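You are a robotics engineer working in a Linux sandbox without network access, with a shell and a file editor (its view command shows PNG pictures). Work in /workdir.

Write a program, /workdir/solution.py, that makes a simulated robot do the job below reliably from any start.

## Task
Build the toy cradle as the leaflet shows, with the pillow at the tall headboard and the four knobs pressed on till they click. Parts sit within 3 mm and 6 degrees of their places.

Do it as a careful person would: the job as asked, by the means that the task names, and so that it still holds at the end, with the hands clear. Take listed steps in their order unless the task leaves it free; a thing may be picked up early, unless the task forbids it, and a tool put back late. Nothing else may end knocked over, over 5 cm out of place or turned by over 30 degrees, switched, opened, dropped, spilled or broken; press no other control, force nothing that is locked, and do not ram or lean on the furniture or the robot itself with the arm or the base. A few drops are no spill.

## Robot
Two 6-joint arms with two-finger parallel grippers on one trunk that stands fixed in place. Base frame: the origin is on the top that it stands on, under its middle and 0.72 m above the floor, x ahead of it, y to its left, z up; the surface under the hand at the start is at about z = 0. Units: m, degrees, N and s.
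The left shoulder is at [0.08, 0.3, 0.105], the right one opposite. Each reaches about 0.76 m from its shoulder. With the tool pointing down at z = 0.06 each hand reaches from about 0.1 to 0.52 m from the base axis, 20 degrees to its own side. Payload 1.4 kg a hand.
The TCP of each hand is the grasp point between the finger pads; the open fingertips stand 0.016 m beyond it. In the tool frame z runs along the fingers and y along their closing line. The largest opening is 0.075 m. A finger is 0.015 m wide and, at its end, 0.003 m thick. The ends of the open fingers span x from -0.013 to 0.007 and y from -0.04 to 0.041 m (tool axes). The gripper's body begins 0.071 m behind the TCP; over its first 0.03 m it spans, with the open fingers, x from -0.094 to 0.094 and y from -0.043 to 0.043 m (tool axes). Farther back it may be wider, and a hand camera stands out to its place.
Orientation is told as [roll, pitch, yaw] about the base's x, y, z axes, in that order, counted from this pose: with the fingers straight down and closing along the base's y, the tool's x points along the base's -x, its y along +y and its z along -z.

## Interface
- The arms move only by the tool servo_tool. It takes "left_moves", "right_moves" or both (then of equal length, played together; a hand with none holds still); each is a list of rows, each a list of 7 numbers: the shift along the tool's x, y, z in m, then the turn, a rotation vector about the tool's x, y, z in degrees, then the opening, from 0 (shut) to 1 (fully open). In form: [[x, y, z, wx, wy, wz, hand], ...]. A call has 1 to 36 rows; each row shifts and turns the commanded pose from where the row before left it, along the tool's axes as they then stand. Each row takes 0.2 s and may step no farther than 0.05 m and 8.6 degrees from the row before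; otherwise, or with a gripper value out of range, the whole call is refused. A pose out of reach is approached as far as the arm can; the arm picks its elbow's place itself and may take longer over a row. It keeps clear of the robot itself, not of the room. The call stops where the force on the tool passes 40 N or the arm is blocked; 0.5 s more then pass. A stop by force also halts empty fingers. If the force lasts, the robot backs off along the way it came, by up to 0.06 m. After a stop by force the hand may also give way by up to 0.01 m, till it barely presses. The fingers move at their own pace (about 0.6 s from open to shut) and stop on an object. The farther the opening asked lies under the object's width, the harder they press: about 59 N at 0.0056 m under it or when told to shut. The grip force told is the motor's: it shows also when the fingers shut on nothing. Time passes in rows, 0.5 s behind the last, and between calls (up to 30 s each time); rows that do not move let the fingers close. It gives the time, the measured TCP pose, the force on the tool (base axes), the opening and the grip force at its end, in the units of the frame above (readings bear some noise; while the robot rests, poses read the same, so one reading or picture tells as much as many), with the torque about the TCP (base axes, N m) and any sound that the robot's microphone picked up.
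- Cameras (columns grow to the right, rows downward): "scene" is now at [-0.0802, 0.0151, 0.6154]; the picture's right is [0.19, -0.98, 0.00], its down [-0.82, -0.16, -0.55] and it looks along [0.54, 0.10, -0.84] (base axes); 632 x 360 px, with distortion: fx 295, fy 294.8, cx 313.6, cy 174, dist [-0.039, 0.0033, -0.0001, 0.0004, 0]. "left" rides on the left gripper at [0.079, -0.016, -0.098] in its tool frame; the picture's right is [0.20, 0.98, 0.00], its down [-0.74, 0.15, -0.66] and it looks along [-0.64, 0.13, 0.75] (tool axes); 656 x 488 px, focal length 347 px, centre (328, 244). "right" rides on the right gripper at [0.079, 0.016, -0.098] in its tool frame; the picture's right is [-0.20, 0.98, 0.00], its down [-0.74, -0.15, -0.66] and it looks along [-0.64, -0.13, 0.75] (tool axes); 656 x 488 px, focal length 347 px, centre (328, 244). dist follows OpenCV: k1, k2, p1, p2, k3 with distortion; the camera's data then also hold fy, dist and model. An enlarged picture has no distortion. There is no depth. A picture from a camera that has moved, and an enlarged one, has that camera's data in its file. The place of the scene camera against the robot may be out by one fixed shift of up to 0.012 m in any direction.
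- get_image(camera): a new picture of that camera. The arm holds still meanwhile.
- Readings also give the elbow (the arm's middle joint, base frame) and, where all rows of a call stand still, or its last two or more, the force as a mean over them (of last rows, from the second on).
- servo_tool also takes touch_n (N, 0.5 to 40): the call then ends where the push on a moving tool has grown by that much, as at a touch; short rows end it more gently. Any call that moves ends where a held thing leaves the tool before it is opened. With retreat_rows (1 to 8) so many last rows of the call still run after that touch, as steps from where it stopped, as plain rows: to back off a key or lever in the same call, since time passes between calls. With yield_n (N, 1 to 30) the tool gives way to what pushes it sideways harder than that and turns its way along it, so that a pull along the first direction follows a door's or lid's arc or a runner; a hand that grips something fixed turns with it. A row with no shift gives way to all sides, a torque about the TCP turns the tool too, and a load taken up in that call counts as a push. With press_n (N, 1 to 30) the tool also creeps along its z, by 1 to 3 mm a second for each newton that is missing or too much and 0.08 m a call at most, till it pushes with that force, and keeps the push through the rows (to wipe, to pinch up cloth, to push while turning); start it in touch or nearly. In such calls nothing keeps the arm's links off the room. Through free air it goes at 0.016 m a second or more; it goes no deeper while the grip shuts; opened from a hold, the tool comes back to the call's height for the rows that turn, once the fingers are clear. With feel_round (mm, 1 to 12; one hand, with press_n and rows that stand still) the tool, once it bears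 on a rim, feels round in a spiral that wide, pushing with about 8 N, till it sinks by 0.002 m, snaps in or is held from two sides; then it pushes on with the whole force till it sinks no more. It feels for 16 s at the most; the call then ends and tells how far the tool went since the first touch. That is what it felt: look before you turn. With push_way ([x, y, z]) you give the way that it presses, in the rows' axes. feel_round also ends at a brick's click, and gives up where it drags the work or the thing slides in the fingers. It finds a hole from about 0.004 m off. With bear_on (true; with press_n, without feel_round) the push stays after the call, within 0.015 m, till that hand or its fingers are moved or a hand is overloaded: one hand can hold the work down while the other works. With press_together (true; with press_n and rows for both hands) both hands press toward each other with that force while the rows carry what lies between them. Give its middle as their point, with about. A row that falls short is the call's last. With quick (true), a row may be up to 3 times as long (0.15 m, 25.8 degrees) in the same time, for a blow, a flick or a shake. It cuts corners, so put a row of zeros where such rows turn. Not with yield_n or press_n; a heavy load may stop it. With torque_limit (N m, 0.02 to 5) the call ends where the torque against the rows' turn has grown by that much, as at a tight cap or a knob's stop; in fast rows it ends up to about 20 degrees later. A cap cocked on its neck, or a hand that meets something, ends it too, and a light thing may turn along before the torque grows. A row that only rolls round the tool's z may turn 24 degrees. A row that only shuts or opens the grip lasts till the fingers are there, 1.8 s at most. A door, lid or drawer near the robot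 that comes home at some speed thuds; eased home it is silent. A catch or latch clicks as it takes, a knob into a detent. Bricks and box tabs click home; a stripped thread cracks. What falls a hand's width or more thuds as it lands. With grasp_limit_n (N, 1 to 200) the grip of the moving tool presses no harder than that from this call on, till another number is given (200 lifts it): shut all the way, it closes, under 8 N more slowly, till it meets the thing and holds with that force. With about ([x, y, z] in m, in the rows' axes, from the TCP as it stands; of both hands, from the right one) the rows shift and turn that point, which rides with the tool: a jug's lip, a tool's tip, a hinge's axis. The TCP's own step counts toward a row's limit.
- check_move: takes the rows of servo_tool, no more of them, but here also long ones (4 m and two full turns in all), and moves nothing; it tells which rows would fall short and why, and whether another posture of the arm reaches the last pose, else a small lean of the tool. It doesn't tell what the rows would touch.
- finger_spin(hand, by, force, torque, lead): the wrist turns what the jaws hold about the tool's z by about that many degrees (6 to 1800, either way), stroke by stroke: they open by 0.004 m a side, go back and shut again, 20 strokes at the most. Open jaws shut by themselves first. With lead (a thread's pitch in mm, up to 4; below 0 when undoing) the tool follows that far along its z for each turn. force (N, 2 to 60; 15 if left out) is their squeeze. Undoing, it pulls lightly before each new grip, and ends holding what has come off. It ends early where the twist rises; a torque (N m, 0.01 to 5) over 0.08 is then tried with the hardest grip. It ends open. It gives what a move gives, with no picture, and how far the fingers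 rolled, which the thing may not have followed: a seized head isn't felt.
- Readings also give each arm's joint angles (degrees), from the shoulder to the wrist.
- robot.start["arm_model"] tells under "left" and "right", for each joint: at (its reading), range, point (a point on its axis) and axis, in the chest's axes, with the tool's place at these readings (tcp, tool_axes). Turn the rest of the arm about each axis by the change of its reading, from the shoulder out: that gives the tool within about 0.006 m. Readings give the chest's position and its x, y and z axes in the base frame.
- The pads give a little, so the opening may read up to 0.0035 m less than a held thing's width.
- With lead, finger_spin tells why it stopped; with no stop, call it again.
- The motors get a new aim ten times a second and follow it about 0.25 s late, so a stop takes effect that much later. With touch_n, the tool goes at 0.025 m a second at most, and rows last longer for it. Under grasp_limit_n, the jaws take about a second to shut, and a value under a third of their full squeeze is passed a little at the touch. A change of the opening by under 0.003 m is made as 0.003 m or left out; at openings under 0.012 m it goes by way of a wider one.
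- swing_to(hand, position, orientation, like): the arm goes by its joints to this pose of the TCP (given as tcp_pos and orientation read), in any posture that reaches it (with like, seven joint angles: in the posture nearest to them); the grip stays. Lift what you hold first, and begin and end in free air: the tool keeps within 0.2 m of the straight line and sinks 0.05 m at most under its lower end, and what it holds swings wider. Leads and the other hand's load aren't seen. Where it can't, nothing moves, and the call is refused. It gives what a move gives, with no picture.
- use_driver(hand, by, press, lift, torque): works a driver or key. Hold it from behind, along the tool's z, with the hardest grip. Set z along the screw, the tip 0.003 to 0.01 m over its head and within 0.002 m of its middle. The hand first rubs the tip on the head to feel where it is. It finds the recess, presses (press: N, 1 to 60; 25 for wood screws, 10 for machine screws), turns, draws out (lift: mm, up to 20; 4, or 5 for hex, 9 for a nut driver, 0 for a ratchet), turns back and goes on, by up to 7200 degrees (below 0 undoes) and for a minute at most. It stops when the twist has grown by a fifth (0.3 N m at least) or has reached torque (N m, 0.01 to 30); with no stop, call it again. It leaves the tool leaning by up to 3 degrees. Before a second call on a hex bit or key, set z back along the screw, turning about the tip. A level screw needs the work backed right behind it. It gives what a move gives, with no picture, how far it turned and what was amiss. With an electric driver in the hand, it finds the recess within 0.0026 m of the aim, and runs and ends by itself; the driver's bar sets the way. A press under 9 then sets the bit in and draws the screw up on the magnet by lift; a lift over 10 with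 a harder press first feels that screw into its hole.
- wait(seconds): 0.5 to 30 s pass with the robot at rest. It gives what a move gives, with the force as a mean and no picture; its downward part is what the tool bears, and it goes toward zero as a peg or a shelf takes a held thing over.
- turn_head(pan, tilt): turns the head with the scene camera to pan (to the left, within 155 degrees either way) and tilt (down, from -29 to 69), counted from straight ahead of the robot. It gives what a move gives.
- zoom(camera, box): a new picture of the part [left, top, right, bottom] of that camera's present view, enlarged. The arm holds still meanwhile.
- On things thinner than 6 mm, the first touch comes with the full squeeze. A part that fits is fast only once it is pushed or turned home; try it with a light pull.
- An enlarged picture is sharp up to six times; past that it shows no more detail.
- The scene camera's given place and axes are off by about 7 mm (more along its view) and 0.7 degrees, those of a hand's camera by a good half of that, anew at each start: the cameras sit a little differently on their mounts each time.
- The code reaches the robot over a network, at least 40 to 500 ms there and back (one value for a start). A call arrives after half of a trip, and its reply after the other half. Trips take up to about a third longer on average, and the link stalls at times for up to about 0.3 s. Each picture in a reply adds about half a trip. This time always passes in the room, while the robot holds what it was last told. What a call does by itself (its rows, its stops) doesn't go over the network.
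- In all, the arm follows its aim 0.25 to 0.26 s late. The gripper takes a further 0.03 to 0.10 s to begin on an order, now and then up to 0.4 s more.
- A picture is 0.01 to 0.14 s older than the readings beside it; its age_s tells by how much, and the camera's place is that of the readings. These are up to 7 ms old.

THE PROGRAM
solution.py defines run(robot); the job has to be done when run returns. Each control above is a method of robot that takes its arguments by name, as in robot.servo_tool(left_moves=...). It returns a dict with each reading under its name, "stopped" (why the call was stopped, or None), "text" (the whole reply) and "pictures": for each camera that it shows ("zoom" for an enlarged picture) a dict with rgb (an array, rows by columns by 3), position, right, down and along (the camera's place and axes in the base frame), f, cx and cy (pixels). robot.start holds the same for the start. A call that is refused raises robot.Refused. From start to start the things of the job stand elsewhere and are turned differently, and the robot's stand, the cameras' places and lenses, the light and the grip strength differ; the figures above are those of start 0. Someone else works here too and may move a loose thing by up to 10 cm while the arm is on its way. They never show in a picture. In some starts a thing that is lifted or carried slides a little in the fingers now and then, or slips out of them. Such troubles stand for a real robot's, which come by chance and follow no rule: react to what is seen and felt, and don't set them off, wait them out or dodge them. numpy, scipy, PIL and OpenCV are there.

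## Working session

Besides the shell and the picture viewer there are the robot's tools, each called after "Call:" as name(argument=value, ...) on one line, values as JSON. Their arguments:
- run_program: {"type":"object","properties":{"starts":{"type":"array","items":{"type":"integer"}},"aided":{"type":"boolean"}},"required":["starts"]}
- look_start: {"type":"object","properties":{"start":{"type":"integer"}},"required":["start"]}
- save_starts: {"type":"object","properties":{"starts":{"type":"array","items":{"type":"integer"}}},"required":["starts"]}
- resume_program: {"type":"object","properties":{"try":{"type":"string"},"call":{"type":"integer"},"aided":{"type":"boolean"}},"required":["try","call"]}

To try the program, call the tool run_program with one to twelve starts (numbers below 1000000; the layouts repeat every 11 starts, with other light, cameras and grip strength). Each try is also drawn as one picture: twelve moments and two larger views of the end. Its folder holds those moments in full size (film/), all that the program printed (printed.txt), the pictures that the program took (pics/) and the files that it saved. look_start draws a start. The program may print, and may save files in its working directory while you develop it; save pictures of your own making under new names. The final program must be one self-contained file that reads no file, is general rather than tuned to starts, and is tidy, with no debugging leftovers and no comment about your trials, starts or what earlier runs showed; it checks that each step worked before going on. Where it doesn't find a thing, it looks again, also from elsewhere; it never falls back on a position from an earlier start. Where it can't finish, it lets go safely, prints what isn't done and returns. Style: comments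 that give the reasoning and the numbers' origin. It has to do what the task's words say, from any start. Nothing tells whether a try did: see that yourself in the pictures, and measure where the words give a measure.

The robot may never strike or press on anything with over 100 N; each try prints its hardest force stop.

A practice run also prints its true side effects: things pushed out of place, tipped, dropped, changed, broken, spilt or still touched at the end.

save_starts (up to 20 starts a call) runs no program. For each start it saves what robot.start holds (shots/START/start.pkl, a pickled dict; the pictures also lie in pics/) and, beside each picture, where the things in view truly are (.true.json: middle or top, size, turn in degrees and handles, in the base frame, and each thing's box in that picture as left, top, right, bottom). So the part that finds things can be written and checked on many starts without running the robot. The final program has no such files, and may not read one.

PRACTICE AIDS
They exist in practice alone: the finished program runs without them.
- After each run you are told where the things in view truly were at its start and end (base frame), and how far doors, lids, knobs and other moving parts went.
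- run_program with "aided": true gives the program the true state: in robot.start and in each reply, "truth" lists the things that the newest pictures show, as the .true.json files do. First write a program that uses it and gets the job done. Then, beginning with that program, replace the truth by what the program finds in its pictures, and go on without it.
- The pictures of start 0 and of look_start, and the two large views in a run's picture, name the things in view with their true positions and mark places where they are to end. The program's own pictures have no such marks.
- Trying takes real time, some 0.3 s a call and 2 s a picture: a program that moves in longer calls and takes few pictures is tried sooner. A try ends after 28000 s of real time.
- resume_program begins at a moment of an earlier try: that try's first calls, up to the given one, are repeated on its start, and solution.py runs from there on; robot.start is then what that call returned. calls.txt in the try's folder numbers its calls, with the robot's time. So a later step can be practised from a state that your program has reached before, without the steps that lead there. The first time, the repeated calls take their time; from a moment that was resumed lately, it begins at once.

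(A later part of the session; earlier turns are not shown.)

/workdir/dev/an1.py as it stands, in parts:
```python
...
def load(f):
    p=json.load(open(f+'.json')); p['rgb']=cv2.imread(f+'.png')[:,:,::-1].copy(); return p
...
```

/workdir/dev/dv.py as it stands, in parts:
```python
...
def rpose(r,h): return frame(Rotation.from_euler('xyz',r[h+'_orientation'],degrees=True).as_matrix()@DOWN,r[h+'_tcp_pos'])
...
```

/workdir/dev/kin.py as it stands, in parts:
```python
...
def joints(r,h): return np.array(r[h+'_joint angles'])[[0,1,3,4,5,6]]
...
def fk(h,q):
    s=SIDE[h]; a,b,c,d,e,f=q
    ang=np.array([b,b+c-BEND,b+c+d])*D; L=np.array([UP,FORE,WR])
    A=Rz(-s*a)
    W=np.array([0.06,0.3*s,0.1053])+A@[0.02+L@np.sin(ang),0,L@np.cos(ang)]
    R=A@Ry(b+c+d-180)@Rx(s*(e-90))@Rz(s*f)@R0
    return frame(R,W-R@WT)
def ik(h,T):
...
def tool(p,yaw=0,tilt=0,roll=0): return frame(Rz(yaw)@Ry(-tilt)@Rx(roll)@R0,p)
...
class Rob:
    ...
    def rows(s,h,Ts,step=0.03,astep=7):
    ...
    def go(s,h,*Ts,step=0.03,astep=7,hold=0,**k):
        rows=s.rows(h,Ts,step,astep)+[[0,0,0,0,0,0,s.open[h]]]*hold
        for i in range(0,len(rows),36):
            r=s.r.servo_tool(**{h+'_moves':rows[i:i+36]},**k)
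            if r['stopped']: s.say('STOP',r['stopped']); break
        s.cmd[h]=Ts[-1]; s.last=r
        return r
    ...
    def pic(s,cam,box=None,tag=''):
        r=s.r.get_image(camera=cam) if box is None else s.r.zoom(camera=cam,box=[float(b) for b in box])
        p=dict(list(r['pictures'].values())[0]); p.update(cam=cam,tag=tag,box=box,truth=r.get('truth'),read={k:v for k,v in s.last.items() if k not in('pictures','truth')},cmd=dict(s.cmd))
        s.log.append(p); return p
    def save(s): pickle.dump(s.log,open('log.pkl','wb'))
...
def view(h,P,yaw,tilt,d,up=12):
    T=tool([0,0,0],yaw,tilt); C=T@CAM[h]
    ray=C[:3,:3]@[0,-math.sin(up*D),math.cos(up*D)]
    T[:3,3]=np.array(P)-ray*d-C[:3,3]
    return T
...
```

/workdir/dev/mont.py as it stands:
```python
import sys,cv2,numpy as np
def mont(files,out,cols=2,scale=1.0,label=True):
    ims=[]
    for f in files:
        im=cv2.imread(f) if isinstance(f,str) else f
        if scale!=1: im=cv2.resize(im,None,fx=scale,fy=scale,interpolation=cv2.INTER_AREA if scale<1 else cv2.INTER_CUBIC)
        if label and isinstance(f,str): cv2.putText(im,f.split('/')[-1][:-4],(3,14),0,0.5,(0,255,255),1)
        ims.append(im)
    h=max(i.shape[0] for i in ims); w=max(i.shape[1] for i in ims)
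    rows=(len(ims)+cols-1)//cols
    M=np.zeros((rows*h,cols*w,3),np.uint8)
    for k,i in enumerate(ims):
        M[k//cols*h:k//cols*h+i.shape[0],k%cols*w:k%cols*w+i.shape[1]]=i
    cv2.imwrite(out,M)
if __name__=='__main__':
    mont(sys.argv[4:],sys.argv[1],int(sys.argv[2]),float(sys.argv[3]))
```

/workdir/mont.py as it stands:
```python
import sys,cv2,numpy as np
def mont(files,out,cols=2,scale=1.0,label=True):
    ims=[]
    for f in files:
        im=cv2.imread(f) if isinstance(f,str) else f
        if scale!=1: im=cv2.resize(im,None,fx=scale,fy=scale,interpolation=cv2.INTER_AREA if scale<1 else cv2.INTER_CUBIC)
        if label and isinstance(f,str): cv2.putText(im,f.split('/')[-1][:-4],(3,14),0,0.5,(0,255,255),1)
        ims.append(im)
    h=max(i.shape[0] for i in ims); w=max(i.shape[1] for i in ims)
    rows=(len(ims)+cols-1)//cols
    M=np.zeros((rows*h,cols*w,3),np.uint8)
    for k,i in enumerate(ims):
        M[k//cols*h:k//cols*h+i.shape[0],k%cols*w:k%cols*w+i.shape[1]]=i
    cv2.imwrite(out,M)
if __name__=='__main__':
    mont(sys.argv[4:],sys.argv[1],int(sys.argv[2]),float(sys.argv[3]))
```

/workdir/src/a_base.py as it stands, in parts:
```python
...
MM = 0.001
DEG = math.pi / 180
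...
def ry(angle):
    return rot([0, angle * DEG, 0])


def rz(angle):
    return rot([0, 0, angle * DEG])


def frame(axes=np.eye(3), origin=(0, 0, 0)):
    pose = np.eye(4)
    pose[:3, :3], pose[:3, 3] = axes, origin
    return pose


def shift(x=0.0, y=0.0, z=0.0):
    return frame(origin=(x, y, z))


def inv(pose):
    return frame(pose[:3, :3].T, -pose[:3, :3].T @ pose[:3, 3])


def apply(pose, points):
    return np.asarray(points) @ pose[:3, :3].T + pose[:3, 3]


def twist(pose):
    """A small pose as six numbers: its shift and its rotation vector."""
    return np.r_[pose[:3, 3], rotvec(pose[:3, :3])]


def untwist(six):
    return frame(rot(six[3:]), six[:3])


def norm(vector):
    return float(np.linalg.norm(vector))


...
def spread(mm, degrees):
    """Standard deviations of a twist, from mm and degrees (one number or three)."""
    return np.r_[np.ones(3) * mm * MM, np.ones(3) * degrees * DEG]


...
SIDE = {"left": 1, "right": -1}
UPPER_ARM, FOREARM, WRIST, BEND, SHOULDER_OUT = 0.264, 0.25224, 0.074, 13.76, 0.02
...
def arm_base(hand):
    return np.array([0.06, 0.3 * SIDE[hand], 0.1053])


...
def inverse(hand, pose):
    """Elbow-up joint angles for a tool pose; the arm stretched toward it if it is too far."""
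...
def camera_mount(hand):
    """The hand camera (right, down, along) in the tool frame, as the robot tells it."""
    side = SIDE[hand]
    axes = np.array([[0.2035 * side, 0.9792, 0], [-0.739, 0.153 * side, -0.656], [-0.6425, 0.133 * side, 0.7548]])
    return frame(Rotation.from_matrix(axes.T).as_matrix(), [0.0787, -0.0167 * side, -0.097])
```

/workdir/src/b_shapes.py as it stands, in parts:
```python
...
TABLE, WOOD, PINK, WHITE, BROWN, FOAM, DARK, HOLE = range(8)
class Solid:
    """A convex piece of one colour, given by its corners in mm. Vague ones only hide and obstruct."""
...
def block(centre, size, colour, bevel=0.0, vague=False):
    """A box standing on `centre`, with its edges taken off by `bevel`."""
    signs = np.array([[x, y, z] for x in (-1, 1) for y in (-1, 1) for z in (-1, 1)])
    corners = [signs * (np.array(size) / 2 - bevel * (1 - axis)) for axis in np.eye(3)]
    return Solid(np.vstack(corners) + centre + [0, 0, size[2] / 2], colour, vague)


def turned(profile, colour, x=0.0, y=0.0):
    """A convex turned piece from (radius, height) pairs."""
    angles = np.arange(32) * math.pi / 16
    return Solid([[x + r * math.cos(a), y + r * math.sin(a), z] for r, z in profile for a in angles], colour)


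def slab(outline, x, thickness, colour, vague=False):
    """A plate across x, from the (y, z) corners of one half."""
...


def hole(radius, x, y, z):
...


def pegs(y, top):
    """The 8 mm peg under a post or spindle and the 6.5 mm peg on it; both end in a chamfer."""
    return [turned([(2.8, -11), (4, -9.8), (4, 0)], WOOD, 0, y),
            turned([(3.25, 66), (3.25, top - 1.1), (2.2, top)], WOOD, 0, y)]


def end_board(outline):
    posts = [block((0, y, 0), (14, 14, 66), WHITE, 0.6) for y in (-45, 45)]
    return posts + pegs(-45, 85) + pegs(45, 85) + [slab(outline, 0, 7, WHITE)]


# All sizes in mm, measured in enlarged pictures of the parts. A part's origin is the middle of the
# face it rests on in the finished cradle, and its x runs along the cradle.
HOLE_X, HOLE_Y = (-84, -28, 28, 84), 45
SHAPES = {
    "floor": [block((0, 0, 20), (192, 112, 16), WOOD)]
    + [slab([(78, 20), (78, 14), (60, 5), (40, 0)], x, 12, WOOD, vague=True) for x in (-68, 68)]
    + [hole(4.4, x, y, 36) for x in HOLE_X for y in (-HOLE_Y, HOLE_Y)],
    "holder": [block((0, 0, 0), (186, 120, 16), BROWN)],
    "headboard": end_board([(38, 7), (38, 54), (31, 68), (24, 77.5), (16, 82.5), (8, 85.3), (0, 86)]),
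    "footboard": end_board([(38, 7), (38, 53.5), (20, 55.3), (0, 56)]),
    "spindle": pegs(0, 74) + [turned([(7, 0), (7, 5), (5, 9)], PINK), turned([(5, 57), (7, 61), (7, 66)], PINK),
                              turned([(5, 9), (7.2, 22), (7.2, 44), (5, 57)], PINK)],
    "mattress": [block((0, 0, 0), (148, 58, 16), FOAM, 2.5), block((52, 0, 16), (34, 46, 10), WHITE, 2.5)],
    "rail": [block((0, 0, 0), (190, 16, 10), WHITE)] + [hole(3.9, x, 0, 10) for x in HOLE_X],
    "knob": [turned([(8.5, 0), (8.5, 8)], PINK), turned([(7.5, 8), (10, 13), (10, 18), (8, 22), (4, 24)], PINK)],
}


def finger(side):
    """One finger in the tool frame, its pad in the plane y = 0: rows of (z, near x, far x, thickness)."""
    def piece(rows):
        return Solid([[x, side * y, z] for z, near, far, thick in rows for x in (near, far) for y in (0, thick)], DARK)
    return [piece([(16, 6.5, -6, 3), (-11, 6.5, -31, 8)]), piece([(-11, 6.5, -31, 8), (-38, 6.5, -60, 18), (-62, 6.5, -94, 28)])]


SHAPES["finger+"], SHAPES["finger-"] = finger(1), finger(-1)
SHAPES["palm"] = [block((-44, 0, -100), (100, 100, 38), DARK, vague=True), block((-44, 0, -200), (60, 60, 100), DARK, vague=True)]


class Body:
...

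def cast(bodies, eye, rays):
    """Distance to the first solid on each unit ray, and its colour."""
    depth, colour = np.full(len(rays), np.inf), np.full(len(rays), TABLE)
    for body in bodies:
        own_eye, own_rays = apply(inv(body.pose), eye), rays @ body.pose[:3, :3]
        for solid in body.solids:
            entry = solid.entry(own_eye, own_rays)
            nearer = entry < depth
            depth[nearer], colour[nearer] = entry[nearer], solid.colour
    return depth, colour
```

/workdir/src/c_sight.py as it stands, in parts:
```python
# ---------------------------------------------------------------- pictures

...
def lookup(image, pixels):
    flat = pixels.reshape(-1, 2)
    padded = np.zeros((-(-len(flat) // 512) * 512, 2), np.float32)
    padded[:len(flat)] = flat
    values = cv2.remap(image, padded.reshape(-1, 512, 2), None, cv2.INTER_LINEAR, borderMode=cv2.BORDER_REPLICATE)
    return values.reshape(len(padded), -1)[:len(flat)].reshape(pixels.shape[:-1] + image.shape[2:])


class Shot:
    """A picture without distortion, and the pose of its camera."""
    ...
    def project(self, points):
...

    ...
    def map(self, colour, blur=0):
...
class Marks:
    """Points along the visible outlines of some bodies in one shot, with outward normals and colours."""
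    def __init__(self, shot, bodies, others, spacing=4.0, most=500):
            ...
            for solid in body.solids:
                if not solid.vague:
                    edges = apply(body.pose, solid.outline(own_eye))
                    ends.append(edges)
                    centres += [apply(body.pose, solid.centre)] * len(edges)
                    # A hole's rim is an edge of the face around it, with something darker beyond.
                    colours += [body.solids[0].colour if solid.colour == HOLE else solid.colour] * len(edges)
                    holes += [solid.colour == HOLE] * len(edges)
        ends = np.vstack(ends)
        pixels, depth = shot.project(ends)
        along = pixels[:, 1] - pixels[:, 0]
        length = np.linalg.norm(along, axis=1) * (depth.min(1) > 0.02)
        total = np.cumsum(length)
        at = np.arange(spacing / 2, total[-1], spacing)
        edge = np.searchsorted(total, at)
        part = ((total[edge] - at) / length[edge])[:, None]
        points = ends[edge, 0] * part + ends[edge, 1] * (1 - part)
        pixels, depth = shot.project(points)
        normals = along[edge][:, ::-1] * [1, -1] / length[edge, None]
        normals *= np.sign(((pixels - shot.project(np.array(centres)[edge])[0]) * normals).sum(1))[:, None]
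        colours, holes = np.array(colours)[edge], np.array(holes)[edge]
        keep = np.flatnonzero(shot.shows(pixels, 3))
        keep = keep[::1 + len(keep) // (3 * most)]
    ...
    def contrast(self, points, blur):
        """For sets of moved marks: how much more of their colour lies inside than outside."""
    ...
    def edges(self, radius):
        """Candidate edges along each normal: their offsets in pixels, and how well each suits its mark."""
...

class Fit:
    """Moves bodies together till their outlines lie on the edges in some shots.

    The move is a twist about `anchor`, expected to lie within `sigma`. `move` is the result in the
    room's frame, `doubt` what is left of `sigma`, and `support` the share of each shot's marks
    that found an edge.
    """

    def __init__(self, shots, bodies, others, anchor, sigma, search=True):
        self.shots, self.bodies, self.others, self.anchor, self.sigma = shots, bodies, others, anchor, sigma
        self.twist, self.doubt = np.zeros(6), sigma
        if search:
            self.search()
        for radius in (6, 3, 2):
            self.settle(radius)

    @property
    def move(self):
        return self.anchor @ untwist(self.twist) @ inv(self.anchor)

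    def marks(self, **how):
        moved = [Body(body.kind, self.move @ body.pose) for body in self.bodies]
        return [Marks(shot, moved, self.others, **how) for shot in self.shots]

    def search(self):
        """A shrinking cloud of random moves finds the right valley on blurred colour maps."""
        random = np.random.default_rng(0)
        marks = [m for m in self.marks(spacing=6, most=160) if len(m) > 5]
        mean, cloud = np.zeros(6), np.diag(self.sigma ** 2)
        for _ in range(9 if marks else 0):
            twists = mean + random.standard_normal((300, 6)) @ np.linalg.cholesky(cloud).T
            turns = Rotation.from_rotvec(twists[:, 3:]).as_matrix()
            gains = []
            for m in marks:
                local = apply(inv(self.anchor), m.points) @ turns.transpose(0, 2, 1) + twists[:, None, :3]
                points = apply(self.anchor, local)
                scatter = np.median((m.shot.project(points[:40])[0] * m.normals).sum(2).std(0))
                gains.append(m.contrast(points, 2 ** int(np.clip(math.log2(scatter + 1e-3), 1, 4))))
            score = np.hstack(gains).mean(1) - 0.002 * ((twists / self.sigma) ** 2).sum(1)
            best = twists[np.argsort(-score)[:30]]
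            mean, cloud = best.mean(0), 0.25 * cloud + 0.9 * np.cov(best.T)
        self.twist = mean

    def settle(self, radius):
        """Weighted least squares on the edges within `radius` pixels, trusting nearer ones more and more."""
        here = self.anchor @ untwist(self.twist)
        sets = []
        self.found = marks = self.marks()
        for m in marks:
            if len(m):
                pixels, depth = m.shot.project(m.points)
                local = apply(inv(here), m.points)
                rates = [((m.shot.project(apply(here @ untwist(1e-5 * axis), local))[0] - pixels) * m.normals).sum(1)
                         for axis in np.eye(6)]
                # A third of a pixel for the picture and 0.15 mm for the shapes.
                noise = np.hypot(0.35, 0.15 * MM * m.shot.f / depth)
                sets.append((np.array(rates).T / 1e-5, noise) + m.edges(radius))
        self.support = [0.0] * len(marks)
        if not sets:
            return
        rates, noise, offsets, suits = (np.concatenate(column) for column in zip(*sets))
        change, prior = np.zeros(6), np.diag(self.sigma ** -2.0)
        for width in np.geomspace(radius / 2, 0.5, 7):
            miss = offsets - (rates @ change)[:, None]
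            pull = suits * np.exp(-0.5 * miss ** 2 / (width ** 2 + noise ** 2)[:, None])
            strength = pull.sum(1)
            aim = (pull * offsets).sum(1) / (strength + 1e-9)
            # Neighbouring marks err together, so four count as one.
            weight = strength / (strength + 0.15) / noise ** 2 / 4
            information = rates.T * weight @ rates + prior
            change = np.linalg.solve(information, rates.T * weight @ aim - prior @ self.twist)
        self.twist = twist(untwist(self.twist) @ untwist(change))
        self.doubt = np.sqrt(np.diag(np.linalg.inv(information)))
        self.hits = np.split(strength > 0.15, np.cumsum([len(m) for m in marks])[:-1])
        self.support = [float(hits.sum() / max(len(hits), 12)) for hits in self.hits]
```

```bash
cd /workdir && python3 - <<'E'
import re
s=open('src/b_shapes.py').read()
a=s.index('def pegs(y, top):'); b=s.index('def cast(')
s=s[:a]+'''def pegs(y, top):
    """The 8 mm peg under a post or spindle and the 6.6 mm peg on it; both end in a chamfer."""
    return [turned([(2.8, -11), (4, -9.8), (4, 0)], WOOD, 0, y),
            turned([(3.3, 66), (3.3, top - 1.1), (2.2, top)], WOOD, 0, y)]


def end_board(outline):
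    posts = [block((0, y, 0), (14, 14, 66), WHITE, 0.6) for y in (-45, 45)]
    return posts + pegs(-45, 85) + pegs(45, 85) + [slab(outline, 0, 7, WHITE)]


def finger(side):
    """A finger, a wedge with its pad in the tool's plane y = 0: levels of (z, far x, inner y, outer y)."""
    levels = [(16, -5, 0, 2.7), (-11, -29, 0, 7.55), (-36, -55, 2, 18), (-44, -64, 2, 22), (-68, -96, 2, 24)]
    return [Solid([[x, side * y, z] for z, far, inner, outer in levels[k:k + 2] for x in (5.5, far)
                   for y in (inner, outer)], DARK, vague=k > 0) for k in range(4)]


# All sizes in mm, measured in enlarged pictures. A part's origin is the middle of the face it rests
# on in the finished cradle, and its x runs along the cradle, toward the headboard.
HOLE_X, HOLE_Y = (-84, -28, 28, 84), 45
SHAPES = {
    "floor": [block((0, 0, 20.2), (192, 112, 15.8), WOOD)]
    + [slab([(78, 20), (78, 14), (60, 5), (40, 0)], x, 12, WOOD, vague=True) for x in (-68, 68)]
    + [hole(4.2, x, y, 36) for x in HOLE_X for y in (-HOLE_Y, HOLE_Y)],
    "holder": [block((0, 0, 0.2), (186, 120, 15.8), BROWN)],
    "headboard": end_board([(38, 7), (38, 54), (31, 68), (24, 77.5), (16, 82.5), (8, 85.3), (0, 86)]),
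    "footboard": end_board([(38, 7), (38, 53.5), (20, 55.3), (0, 56)]),
    "spindle": pegs(0, 74) + [turned([(7, 0), (7, 5), (5.3, 9)], PINK), turned([(5.3, 57), (7, 61), (7, 66)], PINK),
                              turned([(5.3, 9), (7.55, 22), (7.55, 44), (5.3, 57)], PINK)],
    "mattress": [block((0, 0, 0), (148, 58, 15.5), FOAM, 2.6), block((52.8, 0, 15.5), (33.6, 46.2, 10.5), WHITE, 3)],
    "rail": [block((0, 0, 0.2), (190, 16.1, 9.8), WHITE)] + [hole(3.75, x, 0, 10) for x in HOLE_X],
    "knob": [turned([(8.45, 0), (8.45, 8)], PINK),
             turned([(8.3, 8), (10, 13.4), (10, 18.8), (8.8, 20.8), (4, 24)], PINK)],
    "finger+": finger(1),
    "finger-": finger(-1),
    # The gripper's body, the wrist, and the camera on its boom.
    "palm": [block(centre, size, DARK, vague=True) for centre, size in (
        ((-44, 0, -101), (104, 110, 35)), ((-44, 0, -210), (70, 70, 110)),
        ((88, 0, -128), (42, 76, 44)), ((30, 0, -135), (90, 50, 25)))],
    "link": [block((0, 0, -30), (85, 85, 320), DARK, 15, vague=True)],
    "foot": [block((0, 0, 0), (110, 110, 130), DARK, 15, vague=True), block((0, 0, 0), (75, 200, 6), DARK, vague=True)],
    "mast": [block((-20, 0, 0), (110, 100, 45), DARK, 10, vague=True), block((-30, 0, 0), (80, 60, 300), DARK, vague=True)],
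}


class Body:
    """Some solids at a pose."""

    def __init__(self, solids, pose):
        self.solids, self.pose = solids, pose

    def moved(self, move):
        return Body(self.solids, move @ self.pose)

    def corners(self):
        return apply(self.pose, np.vstack([solid.corners for solid in self.solids]))


def gripper(pose, width):
    return [Body(SHAPES["finger+"], pose @ shift(y=width / 2)), Body(SHAPES["finger-"], pose @ shift(y=-width / 2)),
            Body(SHAPES["palm"], pose)]


def links(hand, joints):
    """An arm's foot, upper arm and forearm."""
    plane = frame(rz(-SIDE[hand] * joints[0]), arm_base(hand)) @ shift(x=SHOULDER_OUT)
    upper = plane @ frame(ry(joints[1]))
    fore = upper @ frame(ry(joints[2] - BEND), (0, 0, UPPER_ARM))
    return [Body(SHAPES["foot"], shift(*arm_base(hand)[:2])), Body(SHAPES["link"], upper), Body(SHAPES["link"], fore)]


'''+s[b:]
open('src/b_shapes.py','w').write(s)

s=open('src/c_sight.py').read()
a=s.index('class Fit:')
s=s[:a]+'''class Fit:
    """Moves bodies together till their outlines lie on the edges in a shot.

    The move is a twist about `anchor` with the covariance `prior`. Afterwards `pose` is the moved
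    anchor, `support` the share of marks that found an edge, `surprise` the move in standard
    deviations, and `information` and `pull` what the picture alone says about a further twist.
    """

    def __init__(self, shot, bodies, others, anchor, prior):
        self.shot, self.bodies, self.others, self.anchor = shot, bodies, others, anchor
        self.prior = prior + np.diag(spread(0.05, 0.02) ** 2)
        self.twist, self.support, self.surprise = np.zeros(6), 0.0, 0.0
        self.search()
        for radius in (6, 3, 2):
            self.settle(radius)

    @property
    def pose(self):
        return self.anchor @ untwist(self.twist)

    def moved(self):
        return [body.moved(self.pose @ inv(self.anchor)) for body in self.bodies]

    def search(self):
        """A shrinking cloud of random moves finds the right valley on blurred colour maps."""
        random = np.random.default_rng(0)
        marks = Marks(self.shot, self.bodies, self.others, spacing=5, most=160)
        local, stiffness = apply(inv(self.anchor), marks.points), np.linalg.inv(self.prior)
        cloud = self.prior
        for _ in range(10 if len(marks) > 5 else 0):
            twists = self.twist + random.standard_normal((300, 6)) @ np.linalg.cholesky(cloud).T
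            turns = Rotation.from_rotvec(twists[:, 3:]).as_matrix()
            points = apply(self.anchor, local @ turns.transpose(0, 2, 1) + twists[:, None, :3])
            scatter = np.percentile((self.shot.project(points[:40])[0] * marks.normals).sum(2).std(0), 75)
            if scatter < 1.2:
                break
            score = marks.contrast(points, 2 ** int(np.clip(math.log2(scatter), 1, 4))).mean(1)
            best = twists[np.argsort(0.002 * (twists @ stiffness * twists).sum(1) - score)[:30]]
            self.twist, cloud = best.mean(0), 0.25 * cloud + 0.9 * np.cov(best.T)

    def settle(self, radius):
        """Weighted least squares on the edges within `radius` pixels, trusting nearer ones more and more."""
        shot, here = self.shot, self.pose
        self.marks = marks = Marks(shot, self.moved(), self.others)
        if len(marks) < 8:
            self.support = 0.0
            return
        pixels, depth = shot.project(marks.points)
        local = apply(inv(here), marks.points)
        rates = [((shot.project(apply(here @ untwist(1e-5 * axis), local))[0] - pixels) * marks.normals).sum(1) / 1e-5
                 for axis in np.eye(6)]
        # A third of a pixel for the picture and 0.15 mm for the shapes. Blur and glare also move all
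        # edges in or out alike, which would pass for distance; that is a seventh unknown.
        noise = np.hypot(0.35, 0.15 * MM * shot.f / depth)
        rates = np.array(rates + [0.6 * noise]).T
        offsets, suits = marks.edges(radius)
        stiffness, change = np.eye(7), np.zeros(7)
        stiffness[:6, :6] = np.linalg.inv(self.prior)
        for width in np.geomspace(radius / 2, 0.5, 7):
            miss = offsets - (rates @ change)[:, None]
            votes = suits * np.exp(-0.5 * miss ** 2 / (width ** 2 + noise ** 2)[:, None])
            strength = votes.sum(1)
            aim = (votes * offsets).sum(1) / (strength + 1e-9)
            # Neighbouring marks err together, so four count as one.
            weighted = rates.T * strength / (strength + 0.15) / noise ** 2 / 4
            information, pull = weighted @ rates, weighted @ aim
            change = np.linalg.solve(information + stiffness, pull - stiffness @ np.r_[self.twist, 0])
        share = information[:6, 6] / (information[6, 6] + 1)
        self.information = information[:6, :6] - np.outer(share, information[6, :6])
        self.pull = pull[:6] - share * pull[6] - self.information @ change[:6]
        self.twist = twist(untwist(self.twist) @ untwist(change[:6]))
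        self.surprise = math.sqrt(self.twist @ stiffness[:6, :6] @ self.twist)
        self.hits = strength > 0.15
        self.support = float(self.hits.mean())

    def fill(self):
        """How much of the area that the bodies should show has their colour (None if they are hidden)."""
        shot, bodies = self.shot, self.moved()
        corners = np.clip(shot.project(np.vstack([body.corners() for body in bodies]))[0], 0, shot.size - 1)
        pixels = np.random.default_rng(0).uniform(corners.min(0), corners.max(0), (1500, 2))
        eye, rays = shot.pose[:3, 3], shot.rays(pixels)
        depth, colours = cast(bodies, eye, rays)
        seen = (depth < cast(self.others, eye, rays)[0]) & (colours != HOLE)
        votes = [lookup(shot.map(colour), pixels[seen & (colours == colour)]) for colour in set(colours[seen])]
        return float((np.concatenate(votes) > 0.2).mean()) if votes else 0.0


'''
s=s.replace('''        ends = np.vstack(ends)
        pixels, depth = shot.project(ends)
''','''        ends = np.vstack(ends)
        pixels, depth = shot.project(ends)
''').replace('''        at = np.arange(spacing / 2, total[-1], spacing)
''','''        at = np.arange(spacing / 2, total[-1], max(spacing, total[-1] / 5000))
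''').replace('(None if they are hidden)','')
s=s.replace("their colour .","their colour.")
s=s.replace('''    flat = pixels.reshape(-1, 2)
    padded = np.zeros((-(-len(flat) // 512) * 512, 2), np.float32)''','''    flat = pixels.reshape(-1, 2)
    padded = np.zeros(((len(flat) // 512 + 1) * 512, 2), np.float32)''')
open('src/c_sight.py','w').write(s)

s=open('src/a_base.py').read()
s=s.replace('''def norm(vector):''','''def adjoint(pose):
    """Turns a twist about `pose` into one about the frame that the pose is given in."""
    axes = pose[:3, :3]
    return np.block([[axes, np.cross(pose[:3, 3], axes.T).T], [np.zeros((3, 3)), axes]])


def blend(start, end, part):
    return start @ untwist(part * twist(inv(start) @ end))


def norm(vector):''')
open('src/a_base.py','w').write(s)
E
cat > src/d_belief.py <<'E'
# ---------------------------------------------------------------- what is known, and how well

class Belief:
    """One Kalman filter over all poses and calibrations. A pose errs by a twist in its own frame."""

    def __init__(self):
        self.value, self.slot, self.covariance = {}, {}, np.zeros((0, 0))

    def set(self, name, value, variance):
        if name not in self.slot:
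            self.slot[name] = len(self.covariance) + np.arange(len(variance))
            self.covariance = np.pad(self.covariance, (0, len(variance)))
        self.value[name] = value
        self.loosen(name, variance, keep=0)

    def loosen(self, name, variance, keep=1.0):
        slot = self.slot[name]
        self.covariance[slot] *= keep
        self.covariance[:, slot] *= keep
        self.covariance[np.ix_(slot, slot)] += variance

    @staticmethod
    def nudged(value, change):
        return value + change if value.ndim == 1 else value @ untwist(change)

    def rates(self, function, names):
        """How the pose that `function` gives twists with each unknown."""
        rates, back = np.zeros((6, len(self.covariance))), inv(function())
        for name in set(names):
            value, slot = self.value[name], self.slot[name]
            for column, axis in zip(slot, np.eye(len(slot))):
                self.value[name] = self.nudged(value, 1e-5 * axis)
                rates[:, column] = twist(back @ function()) / 1e-5
            self.value[name] = value
        return rates

    def doubt(self, function, names):
        rates = self.rates(function, names)
        return rates @ self.covariance @ rates.T

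    def observe(self, function, names, fit):
        """Takes in a fit of the pose that `function` gives; repeated, as first errors are large."""
        # However many pixels agree, one picture is not trusted to better than this.
        damping = np.linalg.inv(np.eye(6) + fit.information @ np.diag(spread(0.1, 0.08) ** 2))
        information, pull = damping @ fit.information, damping @ fit.pull
        seen, start, change = inv(fit.shot.pose) @ fit.pose, dict(self.value), np.zeros(len(self.covariance))
        for _ in range(3 if norm(fit.twist[3:]) > DEG else 1):
            rates = self.rates(function, names)
            reach = self.covariance @ rates.T
            gain = reach @ np.linalg.inv(np.eye(6) + information @ rates @ reach)
            change = gain @ (pull - information @ (twist(inv(seen) @ function()) - rates @ change))
            self.value = {name: self.nudged(value, change[self.slot[name]]) for name, value in start.items()}
        shrunk = self.covariance - gain @ information @ reach.T
        self.covariance = (shrunk + shrunk.T) / 2


class Placed:
    """Something with an uncertain pose, in the room or on its parent."""

    def __init__(self, belief, parent, local, sigma):
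        self.belief = belief
        self.put(parent, local, sigma)

    def put(self, parent, local, sigma):
        self.parent = parent
        self.belief.set(self, local, np.zeros((6, 6)))
        self.loosen(sigma)

    def loosen(self, sigma):
        """Adds doubt along the parent's axes, turning about the pivot."""
        local = self.belief.value[self]
        carry = adjoint(inv(local) @ shift(*self.pivot()))
        self.belief.loosen(self, carry @ np.diag(sigma ** 2) @ carry.T)

    def pivot(self):
        return self.local()[:3, 3]

    def local(self):
        return self.belief.value[self]

    def pose(self):
        return self.parent.pose() @ self.local() if self.parent else self.local()

    def names(self):
        return [self] + (self.parent.names() if self.parent else [])


class Thing(Placed):
    """A part, the cradle's floor or the holder. `done` once it sits in its place in the cradle."""

    def __init__(self, belief, kind, parent, local, sigma):
        self.kind, self.done = kind, False
        super().__init__(belief, parent, local, sigma)

    def held(self):
        return isinstance(self.parent, Arm)

    def pivot(self):
        return PINCH if self.held() else super().pivot()

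    def body(self):
        return Body(SHAPES[self.kind], self.pose())


class Camera(Placed):
    def __init__(self, robot, name, belief, parent, local, sigma):
        super().__init__(belief, parent, local, sigma)
        self.robot, self.name, self.lens = robot, name, robot.start["pictures"][name]
        self.size = np.array(self.lens["rgb"].shape[1::-1])

    def whole(self):
        """The scene camera's lens distorts, but not in an enlargement, even of the whole view."""
        if self.parent:
            return Shot(self.robot.get_image(camera=self.name)["pictures"][self.name], self.pose())
        return self.zoom(np.zeros(2), self.size)

    def zoom(self, low, high):
        reply = self.robot.zoom(camera=self.name, box=[float(edge) for edge in (*low, *high)])
        return Shot(reply["pictures"]["zoom"], self.pose())

    def close_up(self, points, margin):
        """A picture of these points and `margin` around them, enlarged at most the six times that stay sharp."""
        local = apply(inv(self.pose()), points)
        flat = local[:, :2] / np.maximum(local[:, 2:], 0.02)
        square = np.minimum((flat ** 2).sum(1, keepdims=True), 2)
        k1, k2 = self.lens.get("dist", (0, 0))[:2]
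        pixels = flat * (1 + k1 * square + k2 * square ** 2) * self.lens["f"] + [self.lens["cx"], self.lens["cy"]]
        pixels = np.clip(pixels, 0, self.size)
        span = np.ptp(pixels, axis=0) + 2 * margin * self.lens["f"] / max(local[:, 2].mean(), 0.05)
        half = self.size / 2 * np.clip((span / self.size).max(), 1 / 6, 1)
        middle = np.clip((pixels.min(0) + pixels.max(0)) / 2, half, self.size - half)
        return self.zoom(middle - half, middle + half)


E
python3 - <<'E'
import pickle
S=pickle.load(open('/workdir/shots/1/start.pkl','rb')); print({k:v for k,v in S['pictures']['left'].items() if k!='rgb'}); print({k:v for k,v in S['pictures']['scene'].items() if k!='rgb'}); print([k for k in S])
E
```

```text
{'position': array([0.3196, 0.2783, 0.2129]), 'right': array([-0.2063,  0.9784, -0.0106]), 'down': array([0.7446, 0.164 , 0.647 ]), 'along': array([ 0.6348,  0.1257, -0.7624]), 'f': 347.0, 'cx': 328.0, 'cy': 244.0, 'age_s': 0.039}
{'position': array([-0.0912, -0.04  ,  0.6139]), 'right': array([-0.5028, -0.8644,  0.    ]), 'down': array([-0.7329,  0.4263, -0.5301]), 'along': array([ 0.4583, -0.2665, -0.8479]), 'f': 278.3, 'cx': 313.6, 'cy': 174.0, 'fy': 278.0, 'dist': array([-0.039 ,  0.0033, -0.0001,  0.0004,  0.    ]), 'model': 'radial', 'age_s': 0.036}
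['stopped', 'text', 'clock', 'left_tcp_pos', 'left_orientation', 'left_wrist_force', 'left_wrist_torque', 'left_width', 'left_grip_force', 'left_joint angles', 'left_elbow', 'right_tcp_pos', 'right_orientation', 'right_wrist_force', 'right_wrist_torque', 'right_width', 'right_grip_force', 'right_joint angles', 'right_elbow', 'chest position', 'chest axes', 'head pan, tilt', 'pictures', 'arm_model']
```

```bash
cd /workdir && cat > solution.py <<'E'
import sys; sys.path.insert(0,'/workdir/dev')
from kin import *
def run(robot):
    R=Rob(robot); out=[]; rng=np.random.default_rng(0)
    for h,T0 in [('left',tool([0.36,0.1,0.15],-36,20)),('right',tool([0.40,-0.0,0.16],40,30))]:
        R.go(h,T0,hold=1); c=ik(h,T0)
        for k in range(90):
            q=ik(h,pose(R.last,h)); q0=ik(h,T0)
            sg=np.where(abs(q-q0)>1,np.sign(q0-q),rng.choice([-1,1],6))
            c=q+sg*rng.uniform(0.3,1.9,6)*[0.55,1,1,1,.8,.8]
            R.go(h,fk(h,c),hold=1)
            out.append((h,q,c,ik(h,pose(R.last,h)),joints(R.last,h)))
        R.go(h,tool([0.3,0.3*SIDE[h],0.15],0,15))
    pickle.dump(out,open('out.pkl','wb'))
E
cat > dev/plot.py <<'E'
import numpy as np,cv2
def scatter(sets,title='',W=400,H=300,xr=None,yr=None):
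    X=np.concatenate([s[0] for s in sets]); Y=np.concatenate([s[1] for s in sets])
    xr=xr or (X.min(),X.max()); yr=yr or (Y.min(),Y.max()); im=np.full((H,W,3),255,np.uint8)
    f=lambda x,y:(int(10+(x-xr[0])/(xr[1]-xr[0])*(W-20)),int(H-10-(y-yr[0])/(yr[1]-yr[0])*(H-20)))
    for g in np.arange(-3,3.1,.5): 
        cv2.line(im,f(g,yr[0]),f(g,yr[1]),(120,)*3 if g==0 else (225,)*3); cv2.line(im,f(xr[0],g),f(xr[1],g),(120,)*3 if g==0 else (225,)*3)
    for (x,y),c in zip(sets,[(0,0,220),(220,0,0),(0,150,0),(0,150,220)]):
        for a,b in zip(x,y): cv2.circle(im,f(a,b),2,c,-1)
    cv2.putText(im,title,(12,20),0,0.5,(0,0,0)); return im
E
```

```text
(no output)
```

Call:
run_program(starts=[0,13], aided=true)

```text
start 0: the program ran to its end; ended at 183 s after 184 calls; force stops 0; side effects: none; picture: runs/010_start0/film.png
truly, at the start (base frame, m): cradle floor middle [0.342, 0.091, 0.018], turned -1.0 degrees; headboard middle [0.299, 0.378, 0.054], turned -103.0 degrees; footboard middle [0.288, 0.33, 0.053], turned -103.0 degrees; spindle middle [0.248, 0.287, 0.048], turned -103.0 degrees; spindle middle [0.306, 0.274, 0.048], turned -103.0 degrees; spindle middle [0.238, 0.243, 0.048], turned -103.0 degrees; spindle middle [0.296, 0.229, 0.048], turned -103.0 degrees; cradle mattress middle [0.378, -0.371, 0.013], turned -5.0 degrees; cradle rail middle [0.163, 0.007, 0.005], turned 52.0 degrees; cradle rail middle [0.197, -0.204, 0.005], turned 67.0 degrees; cradle knob middle [0.367, -0.189, 0.012], turned 168.0 degrees; cradle knob middle [0.314, -0.223, 0.012], turned -59.0 degrees; cradle knob middle [0.427, -0.188, 0.012], turned 143.0 degrees; cradle knob middle [0.322, -0.271, 0.012], turned -168.0 degrees; peg holder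 middle [0.283, 0.309, 0.008], turned -103.0 degrees; soother middle [0.438, 0.44, 0.015], turned -90.0 degrees
truly, at the end (base frame, m): cradle floor middle [0.342, 0.091, 0.018], turned -1.0 degrees; headboard middle [0.299, 0.378, 0.054], turned -103.0 degrees; footboard middle [0.288, 0.33, 0.053], turned -103.0 degrees; spindle middle [0.248, 0.287, 0.048], turned -103.0 degrees; spindle middle [0.306, 0.274, 0.048], turned -103.0 degrees; spindle middle [0.238, 0.243, 0.048], turned -103.0 degrees; spindle middle [0.296, 0.229, 0.048], turned -103.0 degrees; cradle mattress middle [0.378, -0.371, 0.013], turned -5.0 degrees; cradle rail middle [0.163, 0.007, 0.005], turned 52.0 degrees; cradle rail middle [0.197, -0.204, 0.005], turned 67.0 degrees; cradle knob middle [0.367, -0.189, 0.012], turned 168.0 degrees; cradle knob middle [0.314, -0.223, 0.012], turned -59.0 degrees; cradle knob middle [0.427, -0.188, 0.012], turned 143.0 degrees; cradle knob middle [0.322, -0.271, 0.012], turned -168.0 degrees; peg holder middle [0.283, 0.309, 0.008], turned -103.0 degrees; soother middle [0.438, 0.44, 0.015], turned -90.0 degrees

start 13: the program ran to its end; ended at 199 s after 184 calls; force stops 0; side effects: none; picture: runs/010_start13/film.png
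truly, at the start (base frame, m): cradle floor middle [0.254, 0.09, 0.018], turned 168.0 degrees; headboard middle [0.35, 0.382, 0.054], turned -117.0 degrees; footboard middle [0.327, 0.337, 0.053], turned -117.0 degrees; spindle middle [0.278, 0.306, 0.048], turned -117.0 degrees; spindle middle [0.332, 0.279, 0.048], turned -117.0 degrees; spindle middle [0.257, 0.265, 0.048], turned -117.0 degrees; spindle middle [0.311, 0.238, 0.048], turned -117.0 degrees; cradle mattress middle [0.555, -0.224, 0.013], turned -161.0 degrees; cradle rail middle [0.168, -0.132, 0.005], turned -132.0 degrees; cradle rail middle [0.273, -0.125, 0.005], turned -90.0 degrees; cradle knob middle [0.377, -0.121, 0.012], turned 40.0 degrees; cradle knob middle [0.385, -0.165, 0.012], turned -118.0 degrees; cradle knob middle [0.325, -0.151, 0.012], turned -126.0 degrees; cradle knob middle [0.352, -0.238, 0.012], turned 15.0 degrees; peg holder middle [0.318, 0.318, 0.008], turned -117.0 degrees; soother middle [0.388, 0.49, 0.015], turned -90.0 degrees
truly, at the end (base frame, m): cradle floor middle [0.254, 0.09, 0.018], turned 168.0 degrees; headboard middle [0.35, 0.382, 0.054], turned -117.0 degrees; footboard middle [0.327, 0.337, 0.053], turned -117.0 degrees; spindle middle [0.278, 0.306, 0.048], turned -117.0 degrees; spindle middle [0.332, 0.279, 0.048], turned -117.0 degrees; spindle middle [0.257, 0.265, 0.048], turned -117.0 degrees; spindle middle [0.311, 0.238, 0.048], turned -117.0 degrees; cradle mattress middle [0.555, -0.224, 0.013], turned -161.0 degrees; cradle rail middle [0.168, -0.132, 0.005], turned -132.0 degrees; cradle rail middle [0.273, -0.125, 0.005], turned -90.0 degrees; cradle knob middle [0.377, -0.121, 0.012], turned 40.0 degrees; cradle knob middle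 [0.385, -0.165, 0.012], turned -118.0 degrees; cradle knob middle [0.325, -0.151, 0.012], turned -126.0 degrees; cradle knob middle [0.352, -0.238, 0.012], turned 15.0 degrees; peg holder middle [0.318, 0.318, 0.008], turned -117.0 degrees; soother middle [0.388, 0.49, 0.015], turned -90.0 degrees
```

```bash
cd /workdir && cat > dev/an6.py <<'E'
import sys,glob,pickle; sys.path.insert(0,'dev')
from plot import *; from mont import mont
D=[pickle.load(open(f,'rb')) for f in sorted(glob.glob('runs/*/out.pkl'))[-2:]]
out=[]
for j in range(6):
    sets=[]
    for d in D:
        for h in('left','right'):
            o=[x for x in d if x[0]==h]; sets.append((np.array([x[2][j]-x[1][j] for x in o]),np.array([x[3][j]-x[1][j] for x in o])))
    out.append(scatter(sets,'j%d move vs push'%(j+1),W=520,H=400,xr=(-2,2),yr=(-1.6,1.6)))
print(np.std([x[3]-x[4] for x in D[0]],0))
mont(out,'tmp/a.png',3,1)
E
python3 dev/an6.py
```

```text
[0.03560634 0.05061657 0.06981302 0.05840345 0.04470642 0.04161808]
```

View /workdir/tmp/a.png

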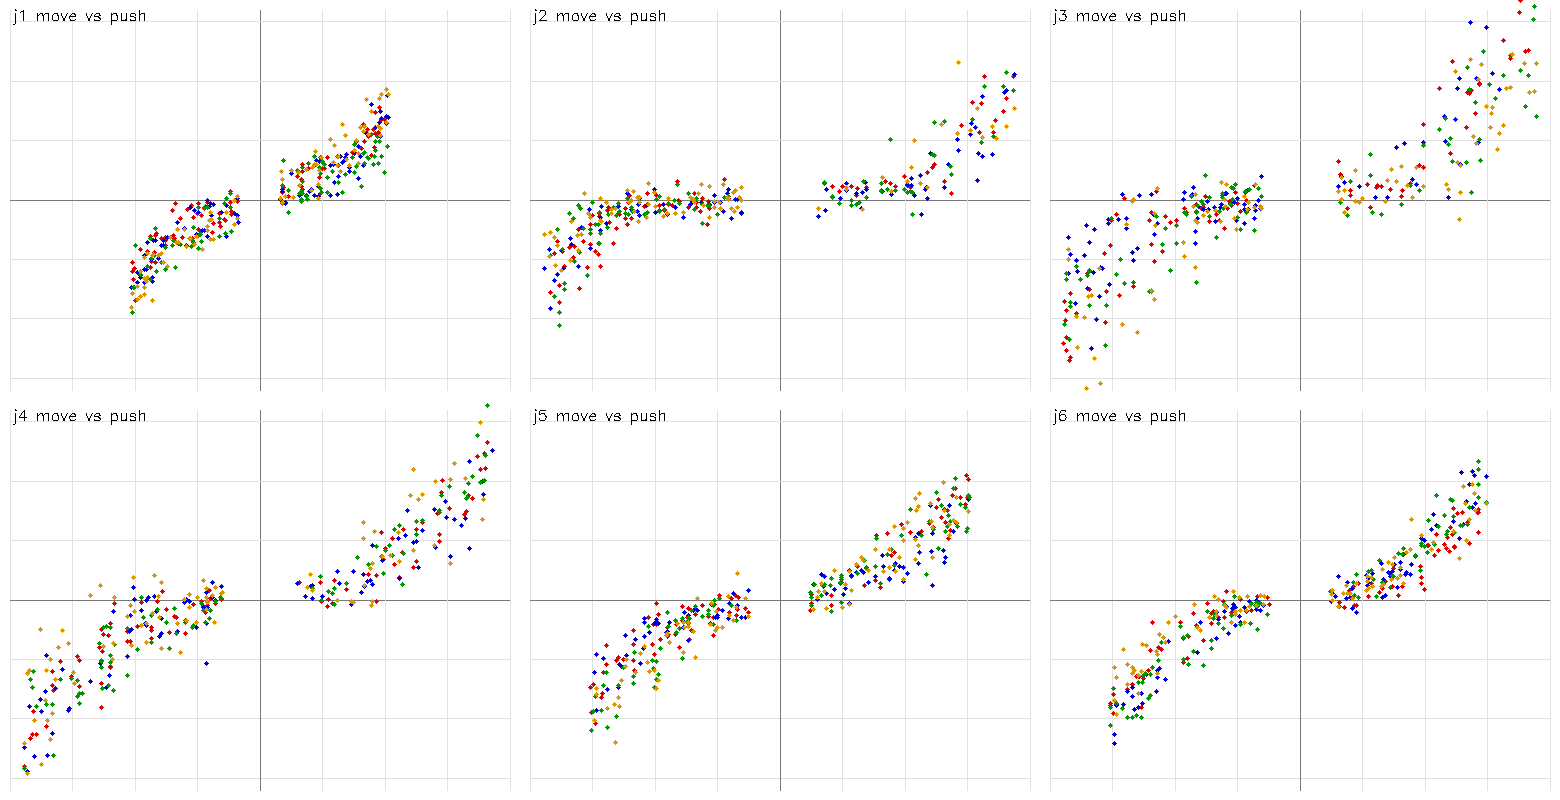

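```bash
cd /workdir && cat > solution.py <<'E'
import sys; sys.path.insert(0,'/workdir/dev')
from kin import *
def run(robot):
    R=Rob(robot); rng=np.random.default_rng(0)
    DB=np.array([0.55,1.1,-0.95,0.8,0.7,0.75])
    for h,T0 in [('left',tool([0.36,0.08,0.12],-36,20)),('right',tool([0.36,0.08,0.13],52,30))]:
        R.go(h,frame(p=[0,0,0.03])@T0,T0,hold=1); q0=ik(h,T0)
        for k in range(24):
            q=ik(h,pose(R.last,h))
            sg=np.where(abs(q-q0)>0.7,np.sign(q0-q),rng.choice([-1,1],6))
            c=q+sg*rng.uniform(0.3,1.6,6)*[0.55,1,1,1,.8,.8]
            R.go(h,fk(h,c),hold=1); R.pic(h,tag='push')
        for mode in('d1','d2','d3'):
            for k in range(8):
                R.go(h,fk(h,q0+rng.normal(0,1.2,6)))
                q=q0+rng.normal(0,0.3,6)
                A={'d1':[a*(-1)**i for i,a in enumerate(np.linspace(3,0.3,24))],'d2':[a*(-1)**i for i,a in enumerate(np.linspace(1.8,0.5,14)) for _ in(0,1)],'d3':[a*(-1)**i for i,a in enumerate(np.linspace(2.2,0.8,30))]}[mode]
                R.go(h,*[fk(h,q+DB*a) for a in A],fk(h,q),hold=1); R.pic(h,tag=mode)
        R.go(h,tool([0.3,0.3*SIDE[h],0.15],0,15))
    R.save()
E
cat > dev/an7.py <<'E'
exec(open('/workdir/dev/dv.py').read()); from plot import *
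import sys
out=[[] for _ in range(6)]
for f in sys.argv[1:]:
  L=pickle.load(open(f,'rb')); t=[x for x in L[0]['truth'] if x['name']=='cradle floor'][0]; F=frame(rz(t['yaw']),[*t['centre'][:2],0])
  for h in SIDE:
    P=[p for p in L if p['cam']==h]; rows=[]
    p=P[0]; g=Fit(Shot(p,camera_mount(h)),gripper(np.eye(4),0.0749)[:2],gripper(np.eye(4),0.0749)[2:],camera_mount(h),np.diag(spread([2,2,5],.25)**2)); mount=camera_mount(h)@inv(g.pose)@camera_mount(h)
    E=np.eye(4)
    for p in P:
        M=rpose(p['read'],h); A=M@E; s=Shot(p,A@mount); fit=Fit(s,[Body(SHAPES['floor'],F)],gripper(A,0.0749),A,np.diag(spread(8 if p is P[0] else 3,[2,2,4] if p is P[0] else 1)**2))
        T=A@inv(fit.pose)@A; E=inv(M)@T; rows.append((p['tag'],inverse(h,T),inverse(h,M),inverse(h,p['cmd'][h]),T,M,p['cmd'][h],fit.support))
    tag=np.array([r[0] for r in rows]); T,M,C=[np.array([r[i] for r in rows]) for i in(1,2,3)]; TP,MP,CP=[np.array([r[i][:3,3] for r in rows])*1000 for i in(4,5,6)]
    print(h,'support',min(r[7] for r in rows),'offset',(T-M).mean(0))
    for m in('push','d1','d2','d3'):
        k=tag==m; print('  ',m,'true-read',(T-M)[k].std(0),(TP-MP)[k].std(0),'| true-cmd',(T-C)[k].std(0),(TP-CP)[k].std(0))
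    for j in range(6): out[j].append(((C-M)[:,j],(T-M)[:,j]-(T-M)[:,j].mean()))
mont([scatter(o,'j%d true-read vs cmd-read'%(j+1),W=520,H=300,xr=(-1.6,1.6),yr=(-.5,.5)) for j,o in enumerate(out)],'tmp/a.png',3,1)
E
```

```text
(no output)
```

Call:
run_program(starts=[11], aided=true)

```text
start 11: the program ran to its end; ended at 433 s after 244 calls; force stops 0; side effects: none; picture: runs/011_start11/film.png
truly, at the start (base frame, m): cradle floor middle [0.342, 0.091, 0.018], turned -1.0 degrees; headboard middle [0.299, 0.378, 0.054], turned -103.0 degrees; footboard middle [0.288, 0.33, 0.053], turned -103.0 degrees; spindle middle [0.248, 0.287, 0.048], turned -103.0 degrees; spindle middle [0.306, 0.274, 0.048], turned -103.0 degrees; spindle middle [0.238, 0.243, 0.048], turned -103.0 degrees; spindle middle [0.296, 0.229, 0.048], turned -103.0 degrees; cradle mattress middle [0.378, -0.371, 0.013], turned -5.0 degrees; cradle rail middle [0.163, 0.007, 0.005], turned 52.0 degrees; cradle rail middle [0.197, -0.204, 0.005], turned 67.0 degrees; cradle knob middle [0.367, -0.189, 0.012], turned 168.0 degrees; cradle knob middle [0.314, -0.223, 0.012], turned -59.0 degrees; cradle knob middle [0.427, -0.188, 0.012], turned 143.0 degrees; cradle knob middle [0.322, -0.271, 0.012], turned -168.0 degrees; peg holder middle [0.283, 0.309, 0.008], turned -103.0 degrees; soother middle [0.438, 0.44, 0.015], turned -90.0 degrees
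truly, at the end (base frame, m): cradle floor middle [0.342, 0.091, 0.018], turned -1.0 degrees; headboard middle [0.299, 0.378, 0.054], turned -103.0 degrees; footboard middle [0.288, 0.33, 0.053], turned -103.0 degrees; spindle middle [0.248, 0.287, 0.048], turned -103.0 degrees; spindle middle [0.306, 0.274, 0.048], turned -103.0 degrees; spindle middle [0.238, 0.243, 0.048], turned -103.0 degrees; spindle middle [0.296, 0.229, 0.048], turned -103.0 degrees; cradle mattress middle [0.378, -0.371, 0.013], turned -5.0 degrees; cradle rail middle [0.163, 0.007, 0.005], turned 52.0 degrees; cradle rail middle [0.197, -0.204, 0.005], turned 67.0 degrees; cradle knob middle [0.367, -0.189, 0.012], turned 168.0 degrees; cradle knob middle [0.314, -0.223, 0.012], turned -59.0 degrees; cradle knob middle [0.427, -0.188, 0.012], turned 143.0 degrees; cradle knob middle [0.322, -0.271, 0.012], turned -168.0 degrees; peg holder middle [0.283, 0.309, 0.008], turned -103.0 degrees; right doll leg middle [0.27, 0.505, 0.016], turned -90.0 degrees
```

```bash
cd /workdir && python3 dev/an7.py runs/011_start11/log.pkl
```

```text
left support 0.0 offset [  0.17   5.39   8.12 -17.98   0.57   6.77]
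   push true-read [0.16 0.06 0.06 0.05 0.11 0.07] [0.54 0.71 0.26] | true-cmd [0.48 0.77 0.65 0.72 0.6  0.64] [3.91 2.75 6.07]
   d1 true-read [0.29 0.57 2.69 3.35 0.79 1.95] [0.63 0.8  0.48] | true-cmd [0.28 0.59 2.67 3.34 0.77 1.98] [0.87 0.91 0.55]
   d2 true-read [ 0.12  5.07  9.6  50.64  1.25 10.89] [0.01 0.01 0.01] | true-cmd [ 0.1   5.15  9.64 50.67  1.27 10.87] [0.32 0.64 0.4 ]
   d3 true-read [0.17 0.25 0.46 0.72 0.4  0.21] [0.01 0.02 0.02] | true-cmd [0.16 0.26 0.45 0.68 0.44 0.18] [0.6  0.24 0.7 ]/workdir/src/a_base.py:45: RuntimeWarning: overflow encountered in matmul
  return frame(pose[:3, :3].T, -pose[:3, :3].T @ pose[:3, 3])
/workdir/src/b_shapes.py:25: RuntimeWarning: invalid value encountered in matmul
  facing = self.sides @ np.r_[eye, 1] > 0
Traceback (most recent call last):
  File "/workdir/dev/an7.py", line 11, in <module>
    M=rpose(p['read'],h); A=M@E; s=Shot(p,A@mount); fit=Fit(s,[Body(SHAPES['floor'],F)],gripper(A,0.0749),A,np.diag(spread(8 if p is P[0] else 3,[2,2,4] if p is P[0] else 1)**2))
                                                        ~~~^^^^^^^^^^^^^^^^^^^^^^^^^^^^^^^^^^^^^^^^^^^^^^^^^^^^^^^^^^^^^^^^^^^^^^^^^^^^^^^^^^^^^^^^^^^^^^^^^^^^^^^^^^^^^^^^^^^^^^^
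  File "/workdir/src/c_sight.py", line 175, in __init__
    self.settle(radius)
    ~~~~~~~~~~~^^^^^^^^
  File "/workdir/src/c_sight.py", line 204, in settle
    self.marks = marks = Marks(shot, self.moved(), self.others)
                         ~~~~~^^^^^^^^^^^^^^^^^^^^^^^^^^^^^^^^^
  File "/workdir/src/c_sight.py", line 103, in __init__
    at = np.arange(spacing / 2, total[-1], max(spacing, total[-1] / 5000))
                                ~~~~~^^^^
IndexError: index -1 is out of bounds for axis 0 with size 0
```

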